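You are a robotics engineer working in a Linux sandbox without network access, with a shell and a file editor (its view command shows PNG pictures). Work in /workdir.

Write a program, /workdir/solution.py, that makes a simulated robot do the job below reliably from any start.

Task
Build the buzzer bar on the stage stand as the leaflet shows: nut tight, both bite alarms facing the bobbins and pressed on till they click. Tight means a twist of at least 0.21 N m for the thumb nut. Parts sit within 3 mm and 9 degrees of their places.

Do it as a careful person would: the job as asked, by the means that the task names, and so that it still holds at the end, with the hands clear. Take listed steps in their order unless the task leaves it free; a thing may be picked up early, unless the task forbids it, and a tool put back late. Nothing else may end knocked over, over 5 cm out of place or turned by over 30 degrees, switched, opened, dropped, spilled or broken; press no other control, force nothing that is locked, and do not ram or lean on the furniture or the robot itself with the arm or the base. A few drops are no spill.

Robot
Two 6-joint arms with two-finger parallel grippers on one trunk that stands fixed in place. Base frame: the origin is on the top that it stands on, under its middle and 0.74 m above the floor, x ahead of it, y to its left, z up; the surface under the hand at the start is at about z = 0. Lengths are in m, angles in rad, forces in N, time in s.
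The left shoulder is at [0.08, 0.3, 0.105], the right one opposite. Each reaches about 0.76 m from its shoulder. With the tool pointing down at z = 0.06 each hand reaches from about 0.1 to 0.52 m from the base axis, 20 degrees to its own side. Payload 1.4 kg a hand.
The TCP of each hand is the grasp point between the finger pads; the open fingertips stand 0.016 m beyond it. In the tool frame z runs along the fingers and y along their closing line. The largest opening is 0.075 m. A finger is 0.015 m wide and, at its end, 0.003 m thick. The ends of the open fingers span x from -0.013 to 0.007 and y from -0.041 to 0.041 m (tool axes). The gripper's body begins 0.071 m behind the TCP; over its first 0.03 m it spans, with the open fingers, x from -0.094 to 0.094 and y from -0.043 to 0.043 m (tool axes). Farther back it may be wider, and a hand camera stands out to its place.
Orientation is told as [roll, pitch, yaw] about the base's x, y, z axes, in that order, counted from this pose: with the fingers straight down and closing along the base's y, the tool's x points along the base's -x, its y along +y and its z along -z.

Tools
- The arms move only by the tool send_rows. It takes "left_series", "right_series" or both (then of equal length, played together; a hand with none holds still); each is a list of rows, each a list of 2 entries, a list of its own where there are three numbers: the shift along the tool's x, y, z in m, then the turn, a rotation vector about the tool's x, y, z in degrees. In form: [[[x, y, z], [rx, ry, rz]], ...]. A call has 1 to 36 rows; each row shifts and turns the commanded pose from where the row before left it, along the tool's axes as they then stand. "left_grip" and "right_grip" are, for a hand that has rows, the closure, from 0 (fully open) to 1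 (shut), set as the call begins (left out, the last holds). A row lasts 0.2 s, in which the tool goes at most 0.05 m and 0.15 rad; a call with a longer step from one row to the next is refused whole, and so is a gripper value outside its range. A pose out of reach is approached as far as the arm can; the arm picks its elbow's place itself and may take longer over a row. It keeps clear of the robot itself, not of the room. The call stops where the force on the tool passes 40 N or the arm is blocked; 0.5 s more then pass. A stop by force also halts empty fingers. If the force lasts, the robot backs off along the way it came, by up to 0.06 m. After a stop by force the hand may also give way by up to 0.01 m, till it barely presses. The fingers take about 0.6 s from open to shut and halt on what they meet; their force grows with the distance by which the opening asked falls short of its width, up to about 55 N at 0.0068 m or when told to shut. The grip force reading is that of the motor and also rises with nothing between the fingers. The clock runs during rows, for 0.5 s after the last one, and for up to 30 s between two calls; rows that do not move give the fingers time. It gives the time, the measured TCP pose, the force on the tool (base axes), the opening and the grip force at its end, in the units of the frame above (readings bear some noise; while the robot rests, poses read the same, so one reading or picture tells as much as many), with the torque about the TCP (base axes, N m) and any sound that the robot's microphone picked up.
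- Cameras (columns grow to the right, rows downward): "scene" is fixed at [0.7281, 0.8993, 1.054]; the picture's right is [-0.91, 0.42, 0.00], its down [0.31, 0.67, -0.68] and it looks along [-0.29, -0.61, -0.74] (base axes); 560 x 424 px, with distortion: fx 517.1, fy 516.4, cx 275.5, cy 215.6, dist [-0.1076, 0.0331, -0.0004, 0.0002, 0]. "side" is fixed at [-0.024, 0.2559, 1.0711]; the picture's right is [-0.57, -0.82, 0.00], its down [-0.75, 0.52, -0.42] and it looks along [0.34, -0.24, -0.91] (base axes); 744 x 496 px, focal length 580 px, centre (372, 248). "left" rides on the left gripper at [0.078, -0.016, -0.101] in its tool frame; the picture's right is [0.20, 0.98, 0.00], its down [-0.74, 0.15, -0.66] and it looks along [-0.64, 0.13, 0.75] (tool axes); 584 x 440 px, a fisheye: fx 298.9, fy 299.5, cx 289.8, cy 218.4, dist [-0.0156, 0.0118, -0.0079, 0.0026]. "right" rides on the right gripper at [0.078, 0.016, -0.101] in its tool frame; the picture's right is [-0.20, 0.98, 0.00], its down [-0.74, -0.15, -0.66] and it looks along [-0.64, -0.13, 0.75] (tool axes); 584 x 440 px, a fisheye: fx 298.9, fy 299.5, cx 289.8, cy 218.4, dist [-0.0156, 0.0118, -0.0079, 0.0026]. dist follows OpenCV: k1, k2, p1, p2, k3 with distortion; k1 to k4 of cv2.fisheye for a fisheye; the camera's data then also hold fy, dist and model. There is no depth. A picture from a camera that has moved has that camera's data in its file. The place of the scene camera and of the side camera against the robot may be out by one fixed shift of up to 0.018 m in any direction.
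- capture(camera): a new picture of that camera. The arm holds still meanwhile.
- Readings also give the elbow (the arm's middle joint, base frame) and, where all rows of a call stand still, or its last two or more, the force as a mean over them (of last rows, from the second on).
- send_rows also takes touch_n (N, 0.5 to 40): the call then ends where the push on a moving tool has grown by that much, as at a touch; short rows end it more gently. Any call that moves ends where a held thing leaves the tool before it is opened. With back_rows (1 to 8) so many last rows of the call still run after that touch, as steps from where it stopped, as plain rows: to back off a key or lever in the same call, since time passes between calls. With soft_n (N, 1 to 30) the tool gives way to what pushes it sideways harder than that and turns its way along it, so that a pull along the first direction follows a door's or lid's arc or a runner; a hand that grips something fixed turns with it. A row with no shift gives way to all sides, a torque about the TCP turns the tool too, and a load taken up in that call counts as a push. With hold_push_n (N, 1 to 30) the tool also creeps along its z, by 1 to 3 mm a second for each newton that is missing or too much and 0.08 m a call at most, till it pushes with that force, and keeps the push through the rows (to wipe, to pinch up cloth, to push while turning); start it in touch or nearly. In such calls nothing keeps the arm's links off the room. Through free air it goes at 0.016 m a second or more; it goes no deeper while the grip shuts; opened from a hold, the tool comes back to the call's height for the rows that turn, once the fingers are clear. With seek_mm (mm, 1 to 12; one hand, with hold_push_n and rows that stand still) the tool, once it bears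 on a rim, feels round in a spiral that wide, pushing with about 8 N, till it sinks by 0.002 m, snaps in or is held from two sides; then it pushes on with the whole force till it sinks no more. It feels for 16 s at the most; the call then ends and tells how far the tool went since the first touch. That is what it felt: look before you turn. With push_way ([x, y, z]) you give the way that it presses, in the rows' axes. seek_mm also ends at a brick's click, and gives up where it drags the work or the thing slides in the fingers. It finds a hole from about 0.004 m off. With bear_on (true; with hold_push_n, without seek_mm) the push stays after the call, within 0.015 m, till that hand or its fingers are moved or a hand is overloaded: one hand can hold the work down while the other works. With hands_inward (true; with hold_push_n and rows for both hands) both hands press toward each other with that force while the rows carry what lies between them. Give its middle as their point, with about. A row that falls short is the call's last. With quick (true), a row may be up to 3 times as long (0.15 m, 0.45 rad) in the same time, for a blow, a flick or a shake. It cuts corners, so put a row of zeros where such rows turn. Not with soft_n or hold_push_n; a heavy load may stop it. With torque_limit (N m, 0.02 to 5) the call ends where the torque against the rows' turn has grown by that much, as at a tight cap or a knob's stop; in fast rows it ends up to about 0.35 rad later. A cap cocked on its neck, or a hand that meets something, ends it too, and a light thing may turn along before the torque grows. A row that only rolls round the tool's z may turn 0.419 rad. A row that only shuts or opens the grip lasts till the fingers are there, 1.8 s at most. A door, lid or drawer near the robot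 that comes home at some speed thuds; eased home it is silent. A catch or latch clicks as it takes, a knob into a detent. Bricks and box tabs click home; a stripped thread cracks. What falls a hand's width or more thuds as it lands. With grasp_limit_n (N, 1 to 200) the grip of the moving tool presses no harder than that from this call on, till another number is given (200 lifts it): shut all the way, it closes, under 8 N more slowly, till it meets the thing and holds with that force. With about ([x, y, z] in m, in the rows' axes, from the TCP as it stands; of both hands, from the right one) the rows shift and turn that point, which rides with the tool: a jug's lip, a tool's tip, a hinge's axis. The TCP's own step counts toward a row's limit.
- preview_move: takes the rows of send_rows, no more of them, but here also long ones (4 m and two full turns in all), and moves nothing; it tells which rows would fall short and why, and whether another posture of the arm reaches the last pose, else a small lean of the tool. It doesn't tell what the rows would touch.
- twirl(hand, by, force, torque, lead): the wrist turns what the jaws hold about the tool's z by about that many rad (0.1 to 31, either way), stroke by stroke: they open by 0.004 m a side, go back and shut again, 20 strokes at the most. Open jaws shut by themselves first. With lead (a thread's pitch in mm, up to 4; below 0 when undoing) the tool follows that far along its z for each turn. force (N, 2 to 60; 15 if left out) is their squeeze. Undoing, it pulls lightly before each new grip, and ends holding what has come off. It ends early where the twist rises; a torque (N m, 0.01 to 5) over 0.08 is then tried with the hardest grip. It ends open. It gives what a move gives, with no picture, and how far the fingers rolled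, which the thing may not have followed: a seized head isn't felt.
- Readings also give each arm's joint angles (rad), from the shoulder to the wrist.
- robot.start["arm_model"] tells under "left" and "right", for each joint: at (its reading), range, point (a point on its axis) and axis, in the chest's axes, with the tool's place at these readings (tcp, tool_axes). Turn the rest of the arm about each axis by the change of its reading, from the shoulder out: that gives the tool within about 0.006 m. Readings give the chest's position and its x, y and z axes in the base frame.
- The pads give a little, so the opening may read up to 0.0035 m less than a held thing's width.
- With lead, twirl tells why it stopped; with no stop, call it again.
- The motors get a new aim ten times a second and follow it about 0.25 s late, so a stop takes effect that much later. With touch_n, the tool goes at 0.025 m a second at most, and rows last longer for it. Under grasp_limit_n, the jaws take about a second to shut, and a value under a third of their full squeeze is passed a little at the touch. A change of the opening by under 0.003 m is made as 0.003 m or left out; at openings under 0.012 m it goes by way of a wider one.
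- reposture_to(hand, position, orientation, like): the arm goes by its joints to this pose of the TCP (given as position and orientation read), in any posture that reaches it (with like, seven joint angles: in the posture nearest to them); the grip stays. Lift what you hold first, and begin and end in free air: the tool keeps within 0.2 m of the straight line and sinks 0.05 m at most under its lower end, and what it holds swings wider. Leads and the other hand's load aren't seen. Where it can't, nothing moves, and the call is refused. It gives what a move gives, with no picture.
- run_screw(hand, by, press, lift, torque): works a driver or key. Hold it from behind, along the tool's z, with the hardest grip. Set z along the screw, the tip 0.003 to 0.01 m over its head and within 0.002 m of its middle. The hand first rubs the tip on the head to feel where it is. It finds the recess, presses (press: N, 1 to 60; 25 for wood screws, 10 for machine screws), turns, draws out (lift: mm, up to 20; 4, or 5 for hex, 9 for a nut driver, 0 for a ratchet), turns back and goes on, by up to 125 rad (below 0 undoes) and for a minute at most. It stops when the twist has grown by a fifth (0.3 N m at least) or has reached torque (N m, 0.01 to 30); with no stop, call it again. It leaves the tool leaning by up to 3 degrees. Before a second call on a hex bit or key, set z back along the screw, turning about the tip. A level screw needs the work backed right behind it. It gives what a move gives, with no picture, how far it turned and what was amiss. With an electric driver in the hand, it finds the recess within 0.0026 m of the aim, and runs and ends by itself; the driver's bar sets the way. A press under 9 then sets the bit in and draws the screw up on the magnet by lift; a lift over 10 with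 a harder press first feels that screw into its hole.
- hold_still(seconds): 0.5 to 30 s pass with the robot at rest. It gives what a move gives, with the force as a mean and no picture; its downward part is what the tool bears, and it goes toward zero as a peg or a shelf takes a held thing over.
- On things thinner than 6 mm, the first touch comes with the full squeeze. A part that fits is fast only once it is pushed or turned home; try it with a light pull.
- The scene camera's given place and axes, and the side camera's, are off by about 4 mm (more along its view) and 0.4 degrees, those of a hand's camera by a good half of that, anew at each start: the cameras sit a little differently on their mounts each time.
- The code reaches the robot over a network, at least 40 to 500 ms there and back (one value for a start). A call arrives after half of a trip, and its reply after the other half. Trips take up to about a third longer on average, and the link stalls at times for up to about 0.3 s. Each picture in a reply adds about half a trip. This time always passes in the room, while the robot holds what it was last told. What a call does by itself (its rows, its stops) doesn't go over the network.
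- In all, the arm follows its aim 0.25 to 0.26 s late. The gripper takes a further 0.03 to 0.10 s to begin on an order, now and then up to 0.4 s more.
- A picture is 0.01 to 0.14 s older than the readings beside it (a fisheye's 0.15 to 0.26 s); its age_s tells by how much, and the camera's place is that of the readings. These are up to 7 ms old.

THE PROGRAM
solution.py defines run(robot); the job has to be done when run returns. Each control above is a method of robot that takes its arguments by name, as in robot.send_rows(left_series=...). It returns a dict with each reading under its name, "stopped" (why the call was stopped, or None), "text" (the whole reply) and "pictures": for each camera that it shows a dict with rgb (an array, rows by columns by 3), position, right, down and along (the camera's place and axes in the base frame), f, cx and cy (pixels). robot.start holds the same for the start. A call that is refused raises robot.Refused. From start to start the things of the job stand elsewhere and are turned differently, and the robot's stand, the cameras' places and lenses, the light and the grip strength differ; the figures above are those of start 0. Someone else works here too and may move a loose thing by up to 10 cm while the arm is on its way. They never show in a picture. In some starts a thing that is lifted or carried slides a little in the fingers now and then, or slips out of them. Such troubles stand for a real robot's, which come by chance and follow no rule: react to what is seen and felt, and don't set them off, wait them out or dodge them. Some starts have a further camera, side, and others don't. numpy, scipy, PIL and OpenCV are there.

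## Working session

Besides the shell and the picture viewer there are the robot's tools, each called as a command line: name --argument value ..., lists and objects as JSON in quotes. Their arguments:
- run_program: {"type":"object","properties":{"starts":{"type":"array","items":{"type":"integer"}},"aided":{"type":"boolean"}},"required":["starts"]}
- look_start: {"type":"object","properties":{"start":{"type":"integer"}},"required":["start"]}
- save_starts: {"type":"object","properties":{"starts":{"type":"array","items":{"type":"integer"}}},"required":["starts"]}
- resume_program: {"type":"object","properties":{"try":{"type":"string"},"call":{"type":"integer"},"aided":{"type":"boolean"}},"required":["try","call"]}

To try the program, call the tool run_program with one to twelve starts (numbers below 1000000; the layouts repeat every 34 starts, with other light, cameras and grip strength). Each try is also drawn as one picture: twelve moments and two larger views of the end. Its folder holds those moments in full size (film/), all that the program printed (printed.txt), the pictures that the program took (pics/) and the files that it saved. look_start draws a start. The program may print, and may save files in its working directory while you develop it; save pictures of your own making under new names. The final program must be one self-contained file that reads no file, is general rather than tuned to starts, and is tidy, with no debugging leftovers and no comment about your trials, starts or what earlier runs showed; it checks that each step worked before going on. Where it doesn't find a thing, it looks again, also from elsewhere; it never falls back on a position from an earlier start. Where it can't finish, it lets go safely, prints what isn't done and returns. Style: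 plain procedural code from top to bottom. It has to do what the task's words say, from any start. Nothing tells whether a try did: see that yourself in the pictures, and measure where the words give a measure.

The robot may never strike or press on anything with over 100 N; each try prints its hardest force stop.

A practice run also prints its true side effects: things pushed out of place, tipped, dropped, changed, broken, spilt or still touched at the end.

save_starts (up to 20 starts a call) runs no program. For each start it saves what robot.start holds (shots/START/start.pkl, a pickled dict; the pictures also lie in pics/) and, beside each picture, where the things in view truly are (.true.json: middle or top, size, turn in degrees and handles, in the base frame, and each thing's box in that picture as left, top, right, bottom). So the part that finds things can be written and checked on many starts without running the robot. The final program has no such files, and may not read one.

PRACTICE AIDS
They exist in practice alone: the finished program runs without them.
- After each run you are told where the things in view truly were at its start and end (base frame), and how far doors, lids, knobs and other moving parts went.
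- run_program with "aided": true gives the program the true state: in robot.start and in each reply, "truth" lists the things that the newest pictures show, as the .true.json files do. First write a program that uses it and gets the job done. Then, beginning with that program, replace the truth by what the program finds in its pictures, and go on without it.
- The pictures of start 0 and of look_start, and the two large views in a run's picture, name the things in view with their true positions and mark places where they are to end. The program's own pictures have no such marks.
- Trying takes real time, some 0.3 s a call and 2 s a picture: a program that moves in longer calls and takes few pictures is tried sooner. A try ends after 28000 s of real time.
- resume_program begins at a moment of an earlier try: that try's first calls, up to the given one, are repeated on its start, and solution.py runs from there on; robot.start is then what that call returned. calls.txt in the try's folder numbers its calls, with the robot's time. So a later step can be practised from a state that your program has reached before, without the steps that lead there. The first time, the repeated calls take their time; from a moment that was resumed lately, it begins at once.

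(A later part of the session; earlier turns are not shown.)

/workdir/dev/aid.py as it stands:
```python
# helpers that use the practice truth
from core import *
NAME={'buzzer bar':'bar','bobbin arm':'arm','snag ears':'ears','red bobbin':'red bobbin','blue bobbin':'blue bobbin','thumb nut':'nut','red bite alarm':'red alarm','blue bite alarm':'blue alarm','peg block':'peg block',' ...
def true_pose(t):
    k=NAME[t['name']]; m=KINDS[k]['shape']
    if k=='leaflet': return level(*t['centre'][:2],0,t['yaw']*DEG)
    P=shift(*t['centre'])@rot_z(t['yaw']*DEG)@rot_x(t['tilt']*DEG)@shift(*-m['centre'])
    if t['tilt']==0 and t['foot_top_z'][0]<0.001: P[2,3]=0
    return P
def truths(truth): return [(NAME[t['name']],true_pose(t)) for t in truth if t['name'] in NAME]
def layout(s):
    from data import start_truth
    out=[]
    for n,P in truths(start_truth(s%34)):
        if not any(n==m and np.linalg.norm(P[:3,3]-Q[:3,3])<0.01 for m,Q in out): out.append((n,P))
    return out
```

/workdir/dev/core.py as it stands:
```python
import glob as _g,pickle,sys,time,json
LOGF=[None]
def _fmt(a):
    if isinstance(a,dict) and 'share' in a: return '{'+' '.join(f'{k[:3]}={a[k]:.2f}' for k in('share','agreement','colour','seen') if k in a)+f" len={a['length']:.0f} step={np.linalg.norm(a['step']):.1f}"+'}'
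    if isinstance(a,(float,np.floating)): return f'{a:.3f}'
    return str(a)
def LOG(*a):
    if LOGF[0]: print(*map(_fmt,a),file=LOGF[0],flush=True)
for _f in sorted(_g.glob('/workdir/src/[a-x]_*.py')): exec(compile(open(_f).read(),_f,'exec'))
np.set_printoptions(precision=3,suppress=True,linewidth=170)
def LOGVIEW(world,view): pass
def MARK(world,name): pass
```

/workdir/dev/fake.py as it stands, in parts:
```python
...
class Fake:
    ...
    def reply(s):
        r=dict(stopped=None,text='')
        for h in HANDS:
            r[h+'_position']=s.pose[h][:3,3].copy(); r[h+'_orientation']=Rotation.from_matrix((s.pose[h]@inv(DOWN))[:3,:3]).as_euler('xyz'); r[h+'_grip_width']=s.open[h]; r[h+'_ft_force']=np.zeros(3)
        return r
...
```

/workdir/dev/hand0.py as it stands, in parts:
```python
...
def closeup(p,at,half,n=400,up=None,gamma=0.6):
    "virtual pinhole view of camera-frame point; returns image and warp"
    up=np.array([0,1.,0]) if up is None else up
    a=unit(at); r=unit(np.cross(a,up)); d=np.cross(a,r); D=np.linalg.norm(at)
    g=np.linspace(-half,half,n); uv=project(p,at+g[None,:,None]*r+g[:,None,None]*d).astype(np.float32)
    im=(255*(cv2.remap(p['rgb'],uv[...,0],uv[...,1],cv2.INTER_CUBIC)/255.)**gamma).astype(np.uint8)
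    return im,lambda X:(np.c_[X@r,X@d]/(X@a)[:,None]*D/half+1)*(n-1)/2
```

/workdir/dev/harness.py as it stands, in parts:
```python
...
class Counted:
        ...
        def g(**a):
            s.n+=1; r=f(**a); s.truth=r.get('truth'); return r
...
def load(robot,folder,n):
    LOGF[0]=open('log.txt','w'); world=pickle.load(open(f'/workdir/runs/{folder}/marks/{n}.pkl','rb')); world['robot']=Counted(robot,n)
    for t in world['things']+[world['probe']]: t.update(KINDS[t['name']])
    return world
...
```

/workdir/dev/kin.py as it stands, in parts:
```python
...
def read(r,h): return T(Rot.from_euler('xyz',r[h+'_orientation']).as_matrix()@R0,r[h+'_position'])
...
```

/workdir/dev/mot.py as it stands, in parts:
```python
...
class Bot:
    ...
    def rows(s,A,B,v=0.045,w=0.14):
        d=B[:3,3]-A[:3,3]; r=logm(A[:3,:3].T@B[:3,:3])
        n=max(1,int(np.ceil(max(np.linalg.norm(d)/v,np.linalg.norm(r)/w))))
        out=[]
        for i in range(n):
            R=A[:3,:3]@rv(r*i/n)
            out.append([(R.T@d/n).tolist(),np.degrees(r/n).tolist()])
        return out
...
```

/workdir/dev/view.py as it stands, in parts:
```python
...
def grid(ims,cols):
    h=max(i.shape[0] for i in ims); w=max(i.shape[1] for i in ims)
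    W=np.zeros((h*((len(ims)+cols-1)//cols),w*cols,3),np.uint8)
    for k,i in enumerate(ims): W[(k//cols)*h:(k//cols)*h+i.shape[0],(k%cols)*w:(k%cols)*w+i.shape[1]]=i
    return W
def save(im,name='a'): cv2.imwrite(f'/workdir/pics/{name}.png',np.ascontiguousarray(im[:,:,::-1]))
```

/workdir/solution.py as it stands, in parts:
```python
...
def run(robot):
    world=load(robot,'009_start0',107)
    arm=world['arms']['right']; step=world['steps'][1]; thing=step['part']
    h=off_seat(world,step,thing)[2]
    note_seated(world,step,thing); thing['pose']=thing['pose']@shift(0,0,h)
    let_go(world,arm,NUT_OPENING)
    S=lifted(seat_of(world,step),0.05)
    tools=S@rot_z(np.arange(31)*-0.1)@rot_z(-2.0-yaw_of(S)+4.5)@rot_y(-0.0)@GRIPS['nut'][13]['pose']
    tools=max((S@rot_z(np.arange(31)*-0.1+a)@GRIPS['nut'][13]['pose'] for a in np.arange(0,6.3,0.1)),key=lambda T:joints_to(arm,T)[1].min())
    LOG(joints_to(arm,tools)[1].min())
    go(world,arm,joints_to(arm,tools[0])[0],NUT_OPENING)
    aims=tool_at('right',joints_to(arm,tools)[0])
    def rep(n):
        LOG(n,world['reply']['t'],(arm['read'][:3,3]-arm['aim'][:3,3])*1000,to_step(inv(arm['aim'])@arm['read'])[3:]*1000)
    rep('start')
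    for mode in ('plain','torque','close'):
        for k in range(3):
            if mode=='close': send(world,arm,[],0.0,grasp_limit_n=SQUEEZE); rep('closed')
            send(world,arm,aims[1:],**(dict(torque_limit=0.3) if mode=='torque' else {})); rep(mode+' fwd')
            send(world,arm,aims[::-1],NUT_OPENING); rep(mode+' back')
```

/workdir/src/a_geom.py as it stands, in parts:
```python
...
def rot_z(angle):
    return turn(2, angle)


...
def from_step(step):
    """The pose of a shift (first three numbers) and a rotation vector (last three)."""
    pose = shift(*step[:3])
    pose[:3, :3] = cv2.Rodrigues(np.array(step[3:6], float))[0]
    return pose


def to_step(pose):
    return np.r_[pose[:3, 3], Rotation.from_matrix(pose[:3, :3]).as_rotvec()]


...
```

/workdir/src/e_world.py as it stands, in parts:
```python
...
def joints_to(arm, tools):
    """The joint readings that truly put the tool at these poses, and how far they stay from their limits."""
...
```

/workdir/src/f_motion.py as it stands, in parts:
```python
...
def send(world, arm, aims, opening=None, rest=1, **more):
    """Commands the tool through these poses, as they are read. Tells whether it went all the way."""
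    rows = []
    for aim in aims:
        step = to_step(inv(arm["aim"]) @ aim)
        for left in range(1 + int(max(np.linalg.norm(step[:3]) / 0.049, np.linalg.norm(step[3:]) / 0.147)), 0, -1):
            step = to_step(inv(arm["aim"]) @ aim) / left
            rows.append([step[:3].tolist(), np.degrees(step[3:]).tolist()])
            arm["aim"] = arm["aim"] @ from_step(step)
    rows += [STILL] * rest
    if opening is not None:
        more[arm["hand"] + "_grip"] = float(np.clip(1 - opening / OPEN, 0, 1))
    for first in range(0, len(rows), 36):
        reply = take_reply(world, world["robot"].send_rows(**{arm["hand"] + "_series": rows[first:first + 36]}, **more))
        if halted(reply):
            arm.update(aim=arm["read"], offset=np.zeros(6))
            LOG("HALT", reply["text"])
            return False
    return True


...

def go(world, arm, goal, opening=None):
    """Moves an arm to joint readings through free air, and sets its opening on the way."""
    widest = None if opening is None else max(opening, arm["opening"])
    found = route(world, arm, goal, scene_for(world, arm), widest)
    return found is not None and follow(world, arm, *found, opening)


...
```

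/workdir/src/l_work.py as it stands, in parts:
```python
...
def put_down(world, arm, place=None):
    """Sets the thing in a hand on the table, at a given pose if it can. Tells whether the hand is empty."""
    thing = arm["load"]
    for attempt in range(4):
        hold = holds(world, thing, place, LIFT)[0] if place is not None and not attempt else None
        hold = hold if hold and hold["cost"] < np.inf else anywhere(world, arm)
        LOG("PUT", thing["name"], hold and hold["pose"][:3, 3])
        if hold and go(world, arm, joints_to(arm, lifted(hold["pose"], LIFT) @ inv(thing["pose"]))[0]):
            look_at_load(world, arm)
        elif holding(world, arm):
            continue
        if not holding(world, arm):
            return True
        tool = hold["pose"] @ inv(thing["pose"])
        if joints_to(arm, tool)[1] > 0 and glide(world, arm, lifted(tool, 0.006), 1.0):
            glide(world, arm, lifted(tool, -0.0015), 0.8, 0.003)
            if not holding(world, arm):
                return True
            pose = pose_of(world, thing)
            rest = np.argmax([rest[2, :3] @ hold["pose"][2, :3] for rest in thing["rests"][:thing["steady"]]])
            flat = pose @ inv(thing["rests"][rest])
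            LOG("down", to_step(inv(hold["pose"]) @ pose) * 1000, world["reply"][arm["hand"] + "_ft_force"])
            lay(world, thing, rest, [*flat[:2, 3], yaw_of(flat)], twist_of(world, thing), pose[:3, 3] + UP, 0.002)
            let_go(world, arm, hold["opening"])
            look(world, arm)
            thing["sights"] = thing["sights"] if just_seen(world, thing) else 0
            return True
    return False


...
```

```bash
cd /workdir; cat runs/011_start0/log.txt | cut -c1-200
```

```text
-0.140
HALT t: 178.6
left_position: [0.2029, 0.423, 0.265]
left_orientation: [0.003, -0.59, 0.7]
left_ft_force: [0.2, 0.0, -0.9]
left_ft_torque: [0.02, -0.01, 0.01]
left_grip_width: 0.0749
left_finger_force: 0.1
left_joint angles: [-0.712, -0.508, 0.0, 1.663, 1.396, 1.567, -0.01]
left_elbow: [-0.022, 0.2289, 0.336]
right_position: [0.3682, -0.0164, 0.1418]
right_orientation: [0.059, -0.258, 1.744]
right_ft_force: [3.8, 3.8, 1.2]
right_ft_torque: [-0.05, -0.01, -0.02]
right_grip_width: 0.0464
right_finger_force: 0.1
right_joint angles: [0.731, 0.644, 0.0, 0.88, 1.531, 1.321, -1.009]
right_elbow: [0.193, -0.181, 0.316]
right hand out of reach, approached as far as the arm can: row 12 (row 12: joint 4 at its end (1 is at the shoulder); short by 0.004 m and 0.07 rad)
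right joints allow a turn about the tool's z of: [0.0, -1.047]
chest position: [0.0001, 0.0, 0.1051]
chest axes: [[1.0, 0.0, 0.0], [0.0, 1.0, 0.0], [0.0, 0.0, 1.0]]
start 178.600 [0. 0. 0.] [0. 0. 0.]
HALT t: 180.0
left_position: [0.2029, 0.423, 0.265]
left_orientation: [0.003, -0.59, 0.7]
left_ft_force: [0.7, -0.3, -0.9]
left_ft_torque: [-0.04, 0.0, 0.01]
left_grip_width: 0.0749
left_finger_force: 0.0
left_joint angles: [-0.712, -0.508, 0.0, 1.663, 1.396, 1.567, -0.01]
left_elbow: [-0.022, 0.2289, 0.336]
right_position: [0.3701, -0.0071, 0.1443]
right_orientation: [0.018, -0.337, 1.996]
right_ft_force: [-4.7, -3.3, -2.5]
right_ft_torque: [-0.02, -0.02, -0.02]
right_grip_width: 0.0464
right_finger_force: 0.0
right_joint angles: [0.724, 0.637, 0.0, 0.883, 1.536, 1.244, -1.26]
right_elbow: [0.1921, -0.183, 0.317]
right hand out of reach, approached as far as the arm can: row 3 (row 3: joint 4 at its end (1 is at the shoulder); short by 0.007 m and 0.122 rad)
right joints allow a turn about the tool's z of: [0.0, -0.698]
chest position: [0.0001, 0.0, 0.1051]
chest axes: [[1.0, 0.0, 0.0], [0.0, 1.0, 0.0], [0.0, 0.0, 1.0]]
plain fwd 180.000 [0. 0. 0.] [0. 0. 0.]
HALT t: 184.5
left_position: [0.2029, 0.4229, 0.265]
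left_orientation: [0.003, -0.59, 0.7]
left_ft_force: [0.5, -0.5, -0.6]
left_ft_torque: [0.03, -0.05, -0.04]
left_grip_width: 0.0749
left_finger_force: 0.0
left_joint angles: [-0.712, -0.508, 0.0, 1.663, 1.396, 1.567, -0.01]
left_elbow: [-0.022, 0.2289, 0.336]
right_position: [0.3685, 0.0006, 0.1444]
right_orientation: [0.024, -0.328, -0.592]
right_ft_force: [-2.6, -4.5, -1.7]
right_ft_torque: [0.02, 0.02, 0.01]
right_grip_width: 0.0464
right_finger_force: 0.2
right_joint angles: [0.798, 0.635, 0.0, 0.887, 1.534, 1.888, 1.37]
right_elbow: [0.1831, -0.1741, 0.3179]
right hand out of reach, approached as far as the arm can: row 18 (row 18: joint 4 at its end (1 is at the shoulder); short by 0.002 m and 0.052 rad)
right joints allow a turn about the tool's z of: [0.524, 0.0]
chest position: [0.0001, 0.0, 0.1051]
chest axes: [[1.0, 0.0, 0.0], [0.0, 1.0, 0.0], [0.0, 0.0, 1.0]]
plain back 184.500 [0. 0. 0.] [0. 0. 0.]
HALT t: 195.6
left_position: [0.2029, 0.423, 0.265]
left_orientation: [0.003, -0.59, 0.7]
left_ft_force: [-0.1, 0.1, 0.6]
left_ft_torque: [0.01, 0.01, 0.03]
left_grip_width: 0.0749
left_finger_force: 0.1
left_joint angles: [-0.712, -0.508, 0.0, 1.663, 1.396, 1.567, -0.01]
left_elbow: [-0.022, 0.2289, 0.336]
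right_position: [0.3666, 0.0004, 0.1422]
right_orientation: [0.032, -0.334, -0.637]
right_ft_force: [1.1, 2.0, 1.3]
right_ft_torque: [0.02, 0.03, 0.01]
right_grip_width: 0.0464
right_finger_force: 0.0
right_joint angles: [0.803, 0.621, 0.0, 0.918, 1.525, 1.897, 1.422]
right_elbow: [0.1799, -0.175, 0.32]
right hand out of reach, approached as far as the arm can: row 11 (row 11: joint 4 at its end (1 is at the shoulder); short by 0.002 m and 0.105 rad)
right joints allow a turn about the tool's z of: [0.524, 0.0]
chest position: [0.0001, 0.0, 0.1051]
chest axes: [[1.0, 0.0, 0.0], [0.0, 1.0, 0.0], [0.0, 0.0, 1.0]]
plain fwd 195.600 [0. 0. 0.] [0. 0. 0.]
HALT t: 196.6
left_position: [0.2029, 0.423, 0.265]
left_orientation: [0.003, -0.59, 0.7]
left_ft_force: [-0.1, 0.0, 0.3]
left_ft_torque: [-0.01, 0.04, -0.01]
left_grip_width: 0.0749
left_finger_force: 0.0
left_joint angles: [-0.712, -0.508, 0.0, 1.663, 1.396, 1.567, -0.01]
left_elbow: [-0.022, 0.2289, 0.336]
right_position: [0.3673, 0.0002, 0.1427]
right_orientation: [0.033, -0.333, -0.653]
right_ft_force: [0.1, 1.3, 0.7]
right_ft_torque: [0.02, -0.01, 0.03]
right_grip_width: 0.0464
right_finger_force: 0.1
right_joint angles: [0.801, 0.625, 0.0, 0.911, 1.532, 1.897, 1.436]
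right_elbow: [0.181, -0.1749, 0.319]
right hand out of reach, approached as far as the arm can: row 1 (row 1: joint 4 at its end (1 is at the shoulder); short by 0.003 m and 0.07 rad)
right joints allow a turn about the tool's z of: [0.524, 0.0]
chest position: [0.0001, 0.0, 0.1051]
chest axes: [[1.0, 0.0, 0.0], [0.0, 1.0, 0.0], [0.0, 0.0, 1.0]]
plain back 196.600 [0. 0. 0.] [0. 0. 0.]
HALT t: 207.8
left_position: [0.2029, 0.423, 0.265]
left_orientation: [0.003, -0.59, 0.7]
left_ft_force: [0.0, 0.1, 0.7]
left_ft_torque: [-0.01, -0.01, -0.01]
left_grip_width: 0.0749
left_finger_force: 0.0
left_joint angles: [-0.712, -0.508, 0.0, 1.663, 1.396, 1.567, -0.01]
left_elbow: [-0.022, 0.2289, 0.336]
right_position: [0.3667, -0.0006, 0.1416]
right_orientation: [0.028, -0.337, -0.635]
right_ft_force: [-4.8, -5.8, -2.2]
right_ft_torque: [0.05, 0.0, 0.03]
right_grip_width: 0.0464
right_finger_force: 0.0
right_joint angles: [0.803, 0.621, 0.0, 0.92, 1.525, 1.901, 1.422]
right_elbow: [0.1811, -0.1751, 0.32]
right hand out of reach, approached as far as the arm can: row 11 (row 11: joint 4 at its end (1 is at the shoulder); short by 0.002 m and 0.105 rad)
right joints allow a turn about the tool's z of: [0.524, 0.0]
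chest position: [0.0001, 0.0, 0.1051]
chest axes: [[1.0, 0.0, 0.0], [0.0, 1.0, 0.0], [0.0, 0.0, 1.0]]
plain fwd 207.800 [0. 0. 0.] [0. 0. 0.]
HALT t: 208.8
left_position: [0.2029, 0.423, 0.265]
left_orientation: [0.003, -0.59, 0.7]
left_ft_force: [0.3, 0.9, 0.0]
left_ft_torque: [-0.01, 0.03, -0.01]
left_grip_width: 0.0749
left_finger_force: 0.1
left_joint angles: [-0.712, -0.508, 0.0, 1.663, 1.396, 1.567, -0.01]
left_elbow: [-0.022, 0.2289, 0.336]
right_position: [0.3667, -0.0011, 0.1409]
right_orientation: [0.026, -0.335, -0.651]
right_ft_force: [7.0, 7.4, 4.2]
right_ft_torque: [-0.05, 0.07, -0.03]
right_grip_width: 0.0464
right_finger_force: 0.0
right_joint angles: [0.803, 0.621, 0.0, 0.922, 1.529, 1.901, 1.436]
right_elbow: [0.1811, -0.1751, 0.32]
right hand out of reach, approached as far as the arm can: row 1 (row 1: joint 4 at its end (1 is at the shoulder); short by 0.003 m and 0.07 rad)
right joints allow a turn about the tool's z of: [0.524, 0.0]
chest position: [0.0001, 0.0, 0.1051]
chest axes: [[1.0, 0.0, 0.0], [0.0, 1.0, 0.0], [0.0, 0.0, 1.0]]
plain back 208.800 [0. 0. 0.] [0. 0. 0.]
HALT t: 219.9
left_position: [0.2029, 0.423, 0.265]
left_orientation: [0.003, -0.59, 0.7]
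left_ft_force: [1.2, -0.2, -0.2]
left_ft_torque: [-0.04, 0.06, 0.02]
left_grip_width: 0.0749
left_finger_force: 0.0
left_joint angles: [-0.712, -0.508, 0.0, 1.663, 1.396, 1.567, -0.01]
left_elbow: [-0.022, 0.2289, 0.336]
right_position: [0.3673, 0.0012, 0.1422]
right_orientation: [0.032, -0.332, -0.64]
right_ft_force: [3.6, 4.3, 2.2]
right_ft_torque: [-0.02, 0.02, 0.03]
right_grip_width: 0.0464
right_finger_force: 0.1
right_joint angles: [0.803, 0.628, 0.0, 0.908, 1.529, 1.895, 1.426]
right_elbow: [0.182, -0.174, 0.319]
right hand out of reach, approached as far as the arm can: row 11 (row 11: joint 4 at its end (1 is at the shoulder); short by 0.002 m and 0.105 rad)
right joints allow a turn about the tool's z of: [0.524, 0.0]
chest position: [0.0001, 0.0, 0.1051]
chest axes: [[1.0, 0.0, 0.0], [0.0, 1.0, 0.0], [0.0, 0.0, 1.0]]
torque fwd 219.900 [0. 0. 0.] [0. 0. 0.]
HALT t: 220.9
left_position: [0.2029, 0.423, 0.265]
left_orientation: [0.003, -0.59, 0.7]
left_ft_force: [0.5, 0.9, 1.0]
left_ft_torque: [-0.03, -0.01, -0.01]
left_grip_width: 0.0749
left_finger_force: 0.1
left_joint angles: [-0.712, -0.508, 0.0, 1.663, 1.396, 1.567, -0.01]
left_elbow: [-0.022, 0.2289, 0.336]
right_position: [0.367, 0.0008, 0.1418]
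right_orientation: [0.038, -0.33, -0.675]
right_ft_force: [-4.2, -4.7, -3.0]
right_ft_torque: [0.04, 0.0, 0.03]
right_grip_width: 0.0464
right_finger_force: 0.0
right_joint angles: [0.803, 0.621, 0.0, 0.918, 1.529, 1.895, 1.459]
right_elbow: [0.181, -0.175, 0.32]
right hand out of reach, approached as far as the arm can: row 1 (row 1: joint 4 at its end (1 is at the shoulder); short by 0.004 m and 0.035 rad)
right joints allow a turn about the tool's z of: [0.524, 0.0]
chest position: [0.0001, 0.0, 0.1051]
chest axes: [[1.0, 0.0, 0.0], [0.0, 1.0, 0.0], [0.0, 0.0, 1.0]]
torque back 220.900 [0. 0. 0.] [0. 0. 0.]
HALT t: 225.6
left_position: [0.2029, 0.423, 0.265]
left_orientation: [0.003, -0.59, 0.7]
left_ft_force: [0.5, -0.2, -0.9]
left_ft_torque: [-0.01, 0.01, -0.04]
left_grip_width: 0.0749
left_finger_force: 0.0
left_joint angles: [-0.712, -0.508, 0.0, 1.663, 1.396, 1.567, -0.01]
left_elbow: [-0.022, 0.2289, 0.336]
right_position: [0.3726, -0.0026, 0.1445]
right_orientation: [-0.007, -0.365, 2.063]
right_ft_force: [-7.1, -6.2, -3.8]
right_ft_torque: [0.0, -0.07, -0.07]
right_grip_width: 0.0464
right_finger_force: 0.0
right_joint angles: [0.721, 0.639, 0.0, 0.881, 1.529, 1.218, -1.325]
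right_elbow: [0.1931, -0.183, 0.3169]
right hand out of reach, approached as far as the arm can: row 19 (row 19: joint 4 at its end (1 is at the shoulder); short by 0.002 m and 0.052 rad)
right joints allow a turn about the tool's z of: [0.0, -0.698]
chest position: [0.0001, 0.0, 0.1051]
chest axes: [[1.0, 0.0, 0.0], [0.0, 1.0, 0.0], [0.0, 0.0, 1.0]]
torque fwd 225.600 [0. 0. 0.] [0. 0. 0.]
HALT t: 230.2
left_position: [0.2029, 0.423, 0.265]
left_orientation: [0.003, -0.59, 0.7]
left_ft_force: [-0.4, -1.0, -0.7]
left_ft_torque: [-0.01, -0.01, 0.02]
left_grip_width: 0.0749
left_finger_force: 0.1
left_joint angles: [-0.712, -0.508, 0.0, 1.663, 1.396, 1.567, -0.01]
left_elbow: [-0.022, 0.2289, 0.336]
right_position: [0.3702, 0.0017, 0.1445]
right_orientation: [0.026, -0.334, -0.571]
right_ft_force: [-5.1, -6.2, -3.6]
right_ft_torque: [0.01, 0.02, 0.05]
right_grip_width: 0.0464
right_finger_force: 0.1
right_joint angles: [0.799, 0.637, 0.0, 0.883, 1.525, 1.892, 1.351]
right_elbow: [0.183, -0.1731, 0.317]
right hand out of reach, approached as far as the arm can: row 19 (row 19: joint 4 at its end (1 is at the shoulder); short by 0.002 m and 0.07 rad)
right joints allow a turn about the tool's z of: [0.698, 0.0]
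chest position: [0.0001, 0.0, 0.1051]
chest axes: [[1.0, 0.0, 0.0], [0.0, 1.0, 0.0], [0.0, 0.0, 1.0]]
torque back 230.200 [0. 0. 0.] [0. 0. 0.]
HALT t: 241.5
left_position: [0.2029, 0.423, 0.265]
left_orientation: [0.003, -0.59, 0.7]
left_ft_force: [-0.2, -0.2, -0.3]
left_ft_torque: [-0.02, 0.01, 0.03]
left_grip_width: 0.0749
left_finger_force: 0.1
left_joint angles: [-0.712, -0.508, 0.0, 1.663, 1.396, 1.567, -0.01]
left_elbow: [-0.022, 0.2289, 0.336]
right_position: [0.3661, 0.0008, 0.1421]
right_orientation: [0.031, -0.33, -0.658]
right_ft_force: [-3.2, -5.3, -3.1]
right_ft_torque: [0.01, -0.01, 0.02]
right_grip_width: 0.0464
right_finger_force: 0.1
right_joint angles: [0.805, 0.623, 0.0, 0.915, 1.532, 1.895, 1.445]
right_elbow: [0.1811, -0.175, 0.3189]
right hand out of reach, approached as far as the arm can: row 11 (row 11: joint 4 at its end (1 is at the shoulder); short by 0.002 m and 0.052 rad)
right joints allow a turn about the tool's z of: [0.524, 0.0]
chest position: [0.0001, 0.0, 0.1051]
chest axes: [[1.0, 0.0, 0.0], [0.0, 1.0, 0.0], [0.0, 0.0, 1.0]]
torque fwd 241.500 [0. 0. 0.] [0. 0. 0.]
HALT t: 242.5
left_position: [0.2029, 0.423, 0.265]
left_orientation: [0.003, -0.59, 0.7]
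left_ft_force: [-0.8, 0.1, 0.1]
left_ft_torque: [0.0, -0.01, 0.0]
left_grip_width: 0.0749
left_finger_force: 0.1
left_joint angles: [-0.712, -0.508, 0.0, 1.663, 1.396, 1.567, -0.01]
left_elbow: [-0.022, 0.2289, 0.336]
right_position: [0.3663, 0.0003, 0.1409]
right_orientation: [0.032, -0.33, -0.672]
right_ft_force: [-5.7, -5.3, -4.1]
right_ft_torque: [-0.01, -0.01, 0.05]
right_grip_width: 0.0464
right_finger_force: 0.0
right_joint angles: [0.803, 0.623, 0.0, 0.92, 1.532, 1.895, 1.457]
right_elbow: [0.1811, -0.175, 0.3189]
right hand out of reach, approached as far as the arm can: row 1 (row 1: joint 4 at its end (1 is at the shoulder); short by 0.006 m and 0.122 rad)
right joints allow a turn about the tool's z of: [0.524, 0.0]
chest position: [0.0001, 0.0, 0.1051]
chest axes: [[1.0, 0.0, 0.0], [0.0, 1.0, 0.0], [0.0, 0.0, 1.0]]
torque back 242.500 [0. 0. 0.] [0. 0. 0.]
closed 244.900 [-0.1 -0.6 -0.3] [ 1.652 -4.058  1.764]
HALT t: 249.6
left_position: [0.2029, 0.423, 0.265]
left_orientation: [0.003, -0.59, 0.7]
left_ft_force: [0.3, 0.1, 0.3]
left_ft_torque: [0.01, 0.01, 0.01]
left_grip_width: 0.0749
left_finger_force: 0.1
left_joint angles: [-0.712, -0.508, 0.0, 1.663, 1.396, 1.567, -0.01]
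left_elbow: [-0.022, 0.2289, 0.336]
right_position: [0.3723, -0.0031, 0.1453]
right_orientation: [-0.01, -0.365, 2.067]
right_ft_force: [-0.7, -0.1, 1.2]
right_ft_torque: [0.0, 0.01, -0.07]
right_grip_width: 0.0
right_finger_force: 7.0
right_joint angles: [0.719, 0.632, 0.0, 0.892, 1.522, 1.218, -1.328]
right_elbow: [0.192, -0.1837, 0.3181]
right hand out of reach, approached as far as the arm can: row 19 (row 19: joint 4 at its end (1 is at the shoulder); short by 0.001 m and 0.052 rad)
right joints allow a turn about the tool's z of: [0.0, -0.698]
chest position: [0.0001, 0.0, 0.1051]
chest axes: [[1.0, 0.0, 0.0], [0.0, 1.0, 0.0], [0.0, 0.0, 1.0]]
close fwd 249.600 [0. 0. 0.] [0. 0. 0.]
HALT t: 254.2
left_position: [0.2029, 0.423, 0.265]
left_orientation: [0.003, -0.59, 0.7]
left_ft_force: [-0.1, 0.1, 0.0]
left_ft_torque: [-0.04, 0.02, -0.04]
left_grip_width: 0.0749
left_finger_force: 0.1
left_joint angles: [-0.712, -0.508, 0.0, 1.663, 1.396, 1.567, -0.01]
left_elbow: [-0.022, 0.2289, 0.336]
right_position: [0.3688, 0.0009, 0.1436]
right_orientation: [0.023, -0.332, -0.595]
right_ft_force: [-4.1, -4.3, -2.5]
right_ft_torque: [0.05, 0.03, 0.04]
right_grip_width: 0.0456
right_finger_force: 0.1
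right_joint angles: [0.799, 0.637, 0.0, 0.887, 1.534, 1.892, 1.377]
right_elbow: [0.1831, -0.1729, 0.317]
right hand out of reach, approached as far as the arm can: row 19 (row 19: joint 4 at its end (1 is at the shoulder); short by 0.003 m and 0.052 rad)
right joints allow a turn about the tool's z of: [0.524, 0.0]
chest position: [0.0001, 0.0, 0.1051]
chest axes: [[1.0, 0.0, 0.0], [0.0, 1.0, 0.0], [0.0, 0.0, 1.0]]
close back 254.200 [0. 0. 0.] [0. 0. 0.]
closed 256.400 [ 0.6  0.1 -0.6] [0. 0. 0.]
HALT t: 267.5
left_position: [0.203, 0.423, 0.265]
left_orientation: [0.003, -0.59, 0.7]
left_ft_force: [0.9, -0.2, 0.1]
left_ft_torque: [-0.02, 0.01, -0.01]
left_grip_width: 0.0749
left_finger_force: 0.1
left_joint angles: [-0.712, -0.508, 0.0, 1.663, 1.396, 1.567, -0.01]
left_elbow: [-0.022, 0.2289, 0.336]
right_position: [0.3671, 0.0005, 0.1422]
right_orientation: [0.028, -0.333, -0.643]
right_ft_force: [4.6, 4.7, 2.8]
right_ft_torque: [-0.04, 0.03, -0.04]
right_grip_width: 0.0
right_finger_force: 42.0
right_joint angles: [0.803, 0.628, 0.0, 0.908, 1.534, 1.897, 1.429]
right_elbow: [0.1821, -0.1739, 0.319]
right hand out of reach, approached as far as the arm can: row 11 (row 11: joint 4 at its end (1 is at the shoulder); short by 0.002 m and 0.105 rad)
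right joints allow a turn about the tool's z of: [0.524, 0.0]
chest position: [0.0001, 0.0, 0.1051]
chest axes: [[1.0, 0.0, 0.0], [0.0, 1.0, 0.0], [0.0, 0.0, 1.0]]
close fwd 267.500 [0. 0. 0.] [0. 0. 0.]
HALT t: 268.6
left_position: [0.2029, 0.423, 0.265]
left_orientation: [0.003, -0.59, 0.7]
left_ft_force: [-1.1, -0.8, 0.7]
left_ft_torque: [-0.01, 0.05, -0.01]
left_grip_width: 0.0749
left_finger_force: 0.0
left_joint angles: [-0.712, -0.508, 0.0, 1.663, 1.396, 1.567, -0.01]
left_elbow: [-0.022, 0.2289, 0.336]
right_position: [0.3672, -0.0001, 0.1407]
right_orientation: [0.033, -0.331, -0.679]
right_ft_force: [-2.6, -2.1, -1.5]
right_ft_torque: [0.01, -0.01, 0.03]
right_grip_width: 0.0456
right_finger_force: 0.0
right_joint angles: [0.801, 0.625, 0.0, 0.92, 1.532, 1.897, 1.464]
right_elbow: [0.181, -0.1752, 0.319]
right hand out of reach, approached as far as the arm can: row 1 (row 1: joint 4 at its end (1 is at the shoulder); short by 0.004 m and 0.035 rad)
right joints allow a turn about the tool's z of: [0.524, 0.0]
chest position: [0.0001, 0.0, 0.1051]
chest axes: [[1.0, 0.0, 0.0], [0.0, 1.0, 0.0], [0.0, 0.0, 1.0]]
close back 268.600 [0. 0. 0.] [0. 0. 0.]
closed 271.000 [ 0.3 -0.1  1. ] [-1.675 -1.032  0.911]
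HALT t: 275.7
left_position: [0.203, 0.423, 0.265]
left_orientation: [0.003, -0.59, 0.7]
left_ft_force: [-0.1, 0.4, -0.7]
left_ft_torque: [-0.01, 0.02, 0.0]
left_grip_width: 0.0749
left_finger_force: 0.1
left_joint angles: [-0.712, -0.508, 0.0, 1.663, 1.396, 1.567, -0.01]
left_elbow: [-0.022, 0.2289, 0.336]
right_position: [0.3722, -0.0027, 0.1458]
right_orientation: [-0.005, -0.368, 2.064]
right_ft_force: [7.2, 5.7, 3.7]
right_ft_torque: [0.04, 0.06, -0.05]
right_grip_width: 0.0
right_finger_force: 42.4
right_joint angles: [0.719, 0.637, 0.0, 0.878, 1.534, 1.213, -1.328]
right_elbow: [0.193, -0.183, 0.3171]
right hand out of reach, approached as far as the arm can: row 19 (row 19: joint 4 at its end (1 is at the shoulder); short by 0.002 m and 0.052 rad)
right joints allow a turn about the tool's z of: [0.0, -0.698]
chest position: [0.0001, 0.0, 0.1051]
chest axes: [[1.0, 0.0, 0.0], [0.0, 1.0, 0.0], [0.0, 0.0, 1.0]]
close fwd 275.700 [0. 0. 0.] [0. 0. 0.]
HALT t: 280.9
left_position: [0.203, 0.423, 0.265]
left_orientation: [0.003, -0.59, 0.7]
left_ft_force: [0.3, -0.1, 0.9]
left_ft_torque: [-0.01, 0.0, -0.02]
left_grip_width: 0.0749
left_finger_force: 0.0
left_joint angles: [-0.71, -0.508, 0.0, 1.663, 1.396, 1.567, -0.01]
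left_elbow: [-0.022, 0.2289, 0.336]
right_position: [0.368, -0.0004, 0.1418]
right_orientation: [0.031, -0.33, -0.646]
right_ft_force: [-5.9, -7.9, -4.4]
right_ft_torque: [0.0, -0.03, 0.01]
right_grip_width: 0.0456
right_finger_force: 0.1
right_joint angles: [0.799, 0.625, 0.0, 0.913, 1.529, 1.894, 1.426]
right_elbow: [0.1819, -0.1749, 0.3191]
right hand out of reach, approached as far as the arm can: row 20 (row 20: joint 4 at its end (1 is at the shoulder); short by 0.002 m and 0.105 rad)
right joints allow a turn about the tool's z of: [0.524, 0.0]
chest position: [0.0001, 0.0, 0.1051]
chest axes: [[1.0, 0.0, 0.0], [0.0, 1.0, 0.0], [0.0, 0.0, 1.0]]
close back 280.900 [0. 0. 0.] [0. 0. 0.]
```

```bash
cd /workdir; python3 - <<'E'
s=open('src/f_motion.py').read()
s=s.replace('''LOG("HALT", reply["text"])''','''LOG("HALT", reply["stopped"], [reply[key] for key in reply if "out of reach" in key], reply[arm["hand"] + "_ft_force"])''')
open('src/f_motion.py','w').write(s)
s=open('solution.py').read()
s=s.replace("tools=max((S@rot_z(np.arange(31)*-0.1+a)@GRIPS['nut'][13]['pose'] for a in np.arange(0,6.3,0.1))","tools=max((S@rot_z(np.arange(26)*-0.1+a)@g['pose'] for g in GRIPS['nut'] for a in np.arange(0,6.3,0.1))").replace('0.05)','0.035)')
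s=s.replace("    go(world","    assert joints_to(arm,tools)[1].min()>0.05\n    go(world")
open('solution.py','w').write(s)
E
```

```text
(no output)
```

resume_program --try "009_start0" --call 107

```text
start 0: the program ran to its end; ended at 301 s after 24 calls; force stops 0; side effects: none; picture: runs/012_start0/film.png
truly, at the start (base frame, m): buzzer bar middle [0.167, 0.053, 0.022], turned 3.0 degrees; bobbin arm middle [0.501, 0.375, 0.014], turned 7.0 degrees; snag ears middle [0.338, 0.198, 0.06], turned 47.0 degrees; red bobbin middle [0.495, 0.116, 0.014], turned -162.0 degrees; bobbin arm middle [0.193, -0.104, 0.014], turned -167.0 degrees; snag ears middle [0.269, -0.192, 0.06], turned 121.0 degrees; blue bobbin middle [0.435, 0.01, 0.014], turned 64.0 degrees; thumb nut middle [0.36, -0.207, 0.006], turned -91.0 degrees; red bite alarm middle [0.204, 0.213, 0.016], turned -63.0 degrees; blue bite alarm middle [0.447, -0.116, 0.016], turned -9.0 degrees; peg block middle [0.39, -0.29, 0.012], turned -90.0 degrees; peg block middle [0.39, 0.29, 0.012], turned -90.0 degrees; leaflet middle [0.695, -0.126, 0.133], turned -88.0 degrees
truly, at the end (base frame, m): buzzer bar middle [0.353, 0.0, 0.084], turned -90.0 degrees; bobbin arm middle [0.501, 0.375, 0.014], turned 7.0 degrees; snag ears middle [0.338, 0.198, 0.06], turned 47.0 degrees; red bobbin middle [0.495, 0.116, 0.014], turned -162.0 degrees; bobbin arm middle [0.193, -0.104, 0.014], turned -167.0 degrees; snag ears middle [0.269, -0.192, 0.06], turned 121.0 degrees; blue bobbin middle [0.435, 0.01, 0.014], turned 64.0 degrees; thumb nut middle [0.37, 0.0, 0.09], turned -120.0 degrees; red bite alarm middle [0.204, 0.213, 0.016], turned -63.0 degrees; blue bite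 alarm middle [0.447, -0.116, 0.016], turned -9.0 degrees; peg block middle [0.39, -0.29, 0.012], turned -90.0 degrees; peg block middle [0.39, 0.29, 0.012], turned -90.0 degrees; leaflet middle [0.695, -0.126, 0.133], turned -88.0 degrees
```

```bash
cd /workdir; cat runs/012_start0/log.txt | cut -c1-200
```

```text
0.214
start 179.700 [0.188 0.011 1.034] [-1.777  1.48   1.953]
plain fwd 185.800 [-0.534 -1.003  0.64 ] [-3.824  1.371  0.926]
plain back 192.000 [ 0.089 -0.047 -0.156] [ 0.892 -1.36  -2.118]
plain fwd 198.000 [-1.034  0.097  0.04 ] [-4.608 -1.536 -2.042]
plain back 204.300 [-1.911 -0.747  0.244] [5.211 5.604 2.107]
plain fwd 210.300 [-1.734 -0.603  0.24 ] [-5.214  3.417 -0.446]
plain back 216.600 [-1.511 -0.647  0.644] [5.931 4.598 2.792]
torque fwd 222.600 [-1.534 -1.003  0.34 ] [-1.607 -0.539 -2.01 ]
torque back 228.800 [-2.811 -1.047  0.644] [5.215 1.604 2.068]
torque fwd 234.900 [-2.434 -0.703  0.14 ] [-3.739  1.298  3.082]
torque back 241.100 [-2.511 -0.347  0.244] [ 0.938 -0.408  2.741]
torque fwd 247.200 [-2.434 -0.703  0.34 ] [-5.215  1.418 -0.511]
torque back 253.400 [-3.211 -1.347  0.444] [ 7.895  1.632 -2.101]
closed 256.000 [-3.111 -1.047  0.044] [ 0.334 -0.371 -0.724]
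close fwd 262.000 [-2.734 -0.303 -0.46 ] [-6.824 -0.629  0.859]
close back 269.100 [-2.711 -0.547  0.644] [ 2.335  1.628 -0.707]
closed 271.300 [-3.011 -0.147  0.144] [1.055 3.622 0.007]
close fwd 277.400 [-3.634 -0.803  0.94 ] [-4.472  1.605 -6.983]
close back 284.800 [-3.611 -0.747 -0.256] [ 1.616  3.634 -1.386]
closed 287.300 [-3.511 -0.747 -0.356] [-1.945  1.622 -0.009]
close fwd 293.300 [-3.534 -0.303  0.44 ] [-5.734 -1.704  2.975]
close back 300.600 [-4.311 -0.347  0.344] [2.495 1.609 1.376]
```

```bash
cd /workdir; python3 - <<'E'
s=open('src/f_motion.py').read()
s=s.replace('''            step = to_step(inv(arm["aim"]) @ aim) / left
            rows.append([step[:3].tolist(), np.degrees(step[3:]).tolist()])
            arm["aim"] = arm["aim"] @ from_step(step)
''','''            step = to_step(inv(arm["aim"]) @ aim) / left
            rows.append([np.round(step[:3], 4).tolist(), np.round(step[3:] / DEG, 1).tolist()])
            arm["aim"] = arm["aim"] @ from_step(np.r_[rows[-1][0], np.radians(rows[-1][1])])
''')
open('src/f_motion.py','w').write(s)
s=open('solution.py').read()
s=s.replace("('plain','torque','close')","('plain','torque')").replace("range(3)","range(4)")
open('solution.py','w').write(s)
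E
```

```text
(no output)
```

resume_program --try "009_start0" --call 107

```text
start 0: the program ran to its end; ended at 278 s after 19 calls; force stops 0; side effects: none; picture: runs/013_start0/film.png
truly, at the start (base frame, m): buzzer bar middle [0.167, 0.053, 0.022], turned 3.0 degrees; bobbin arm middle [0.501, 0.375, 0.014], turned 7.0 degrees; snag ears middle [0.338, 0.198, 0.06], turned 47.0 degrees; red bobbin middle [0.495, 0.116, 0.014], turned -162.0 degrees; bobbin arm middle [0.193, -0.104, 0.014], turned -167.0 degrees; snag ears middle [0.269, -0.192, 0.06], turned 121.0 degrees; blue bobbin middle [0.435, 0.01, 0.014], turned 64.0 degrees; thumb nut middle [0.36, -0.207, 0.006], turned -91.0 degrees; red bite alarm middle [0.204, 0.213, 0.016], turned -63.0 degrees; blue bite alarm middle [0.447, -0.116, 0.016], turned -9.0 degrees; peg block middle [0.39, -0.29, 0.012], turned -90.0 degrees; peg block middle [0.39, 0.29, 0.012], turned -90.0 degrees; leaflet middle [0.695, -0.126, 0.133], turned -88.0 degrees
truly, at the end (base frame, m): buzzer bar middle [0.353, 0.0, 0.084], turned -90.0 degrees; bobbin arm middle [0.501, 0.375, 0.014], turned 7.0 degrees; snag ears middle [0.338, 0.198, 0.06], turned 47.0 degrees; red bobbin middle [0.495, 0.116, 0.014], turned -162.0 degrees; bobbin arm middle [0.193, -0.104, 0.014], turned -167.0 degrees; snag ears middle [0.269, -0.192, 0.06], turned 121.0 degrees; blue bobbin middle [0.435, 0.01, 0.014], turned 64.0 degrees; thumb nut middle [0.37, 0.0, 0.09], turned -120.0 degrees; red bite alarm middle [0.204, 0.213, 0.016], turned -63.0 degrees; blue bite alarm middle [0.447, -0.116, 0.016], turned -9.0 degrees; peg block middle [0.39, -0.29, 0.012], turned -90.0 degrees; peg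 block middle [0.39, 0.29, 0.012], turned -90.0 degrees; leaflet middle [0.695, -0.126, 0.133], turned -88.0 degrees
```

```bash
cd /workdir; cat runs/013_start0/log.txt | cut -c1-200
```

```text
0.214
start 179.700 [-0.312  0.048  0.898] [ 0.101  2.241 -0.408]
plain fwd 185.800 [-0.646 -0.383  0.586] [-5.832  0.217  0.212]
plain back 192.000 [-0.58   0.316  0.167] [ 0.811  1.956 -1.949]
plain fwd 198.000 [-0.989 -0.292  0.917] [-3.369  2.371 -5.089]
plain back 204.300 [-0.715 -1.131  0.501] [0.956 6.166 0.609]
plain fwd 210.300 [-1.313 -0.502  0.119] [-1.28   4.308 -2.879]
plain back 216.600 [-0.521 -0.558  0.503] [4.552 5.131 4.073]
plain fwd 222.600 [-0.42  -0.693  0.722] [-4.416  4.154  2.17 ]
plain back 228.800 [-1.503 -1.669  0.305] [0.562 0.123 4.011]
torque fwd 234.900 [-0.88  -0.627  0.323] [-1.369  2.366 -5.091]
torque back 241.100 [-0.132 -0.087  1.108] [ 8.636  2.187 -3.609]
torque fwd 247.200 [-0.671 -0.674  0.827] [-1.896 -2.729 -1.641]
torque back 253.400 [-1.488 -1.135  0.481] [ 1.916  2.203 -4.296]
torque fwd 259.600 [-0.912 -0.462  0.4  ] [-3.98   1.334 -3.678]
torque back 265.800 [-0.441 -0.157 -0.216] [6.678 1.163 1.247]
torque fwd 271.900 [-0.436 -0.007  0.302] [-6.501  0.227 -0.118]
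torque back 278.100 [-0.083 -0.659  0.385] [3.675 6.16  1.298]
```

```bash
cd /workdir; grep MARK runs/010_start0/log.txt; grep -A6 'NUT 13' runs/010_start0/log.txt | cut -c1-150 | head -3; grep 'turned\|stopped' runs/010_start0/log.txt | tail -3 | cut -c1-200; cat > /tmp/e.py <<'E'
import sys; sys.path.insert(0,'/workdir/dev')
from harness import *
import view as V, hand0
ims=[]
for n in (28,36,42,43):
    d=pickle.load(open(f'/workdir/runs/010_start0/views/{n:03d}.pkl','rb'))
    for t in d['truth']:
        if t['name'] in('thumb nut','buzzer bar') and n in(28,43): print(t)
    p=d['pic']; p['rgb']=cv2.imdecode(p['rgb'],1)
    P=[P for nm,P,_,_ in d['things'] if nm=='nut'][0]
    ims.append(hand0.closeup(p,(inv(d['C'])@P)[:3,3],0.04,400,up=d['C'][2,:3])[0])
V.save(V.grid(ims,4))
E
python3 /tmp/e.py
```

```text
MARK tight 168 416.700
MARK end 171 420.600
NUT 13 [ 0.189 -0.246  1.757  0.334  0.791  0.007] ([0.37, 0.0, 0.082], -116.0)
err [-0.626  0.942  0.405 -1.218 -3.523 -6.659]
closed 0.029 [-8.2, -7.5, -0.6] [0.3, -0.21, 0.1]
turned False 405.300 [3.2, 2.9, 2.3] [-0.01, -0.06, -0.08] [   -1.556     5.694    -1.223   -86.633   -42.135 -1039.28 ] []
stopped in row 5 (right hand): the torque grew by the amount asked; the commanded pose is now the measured one
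turned False 416.700 [-3.1, -2.0, 0.1] [-0.03, -0.02, -0.11] [    0.316    -0.556    -0.298  -243.086     4.83  -2641.268] []
{'name': 'buzzer bar', 'centre': [0.353, 0.0, 0.084], 'size': [0.2, 0.059, 0.044], 'yaw': -90.0, 'tilt': 5, 'foot_top_z': [0.059, 0.109]}
{'name': 'thumb nut', 'centre': [0.37, 0.0, 0.09], 'size': [0.03, 0.03, 0.012], 'yaw': -120.0, 'tilt': 0, 'foot_top_z': [0.084, 0.096]}
{'name': 'buzzer bar', 'centre': [0.355, 0.0, 0.084], 'size': [0.2, 0.059, 0.044], 'yaw': -90.0, 'tilt': 0, 'foot_top_z': [0.062, 0.106]}
{'name': 'thumb nut', 'centre': [0.37, 0.0, 0.082], 'size': [0.03, 0.03, 0.012], 'yaw': -117.0, 'tilt': 0, 'foot_top_z': [0.076, 0.088]}
```

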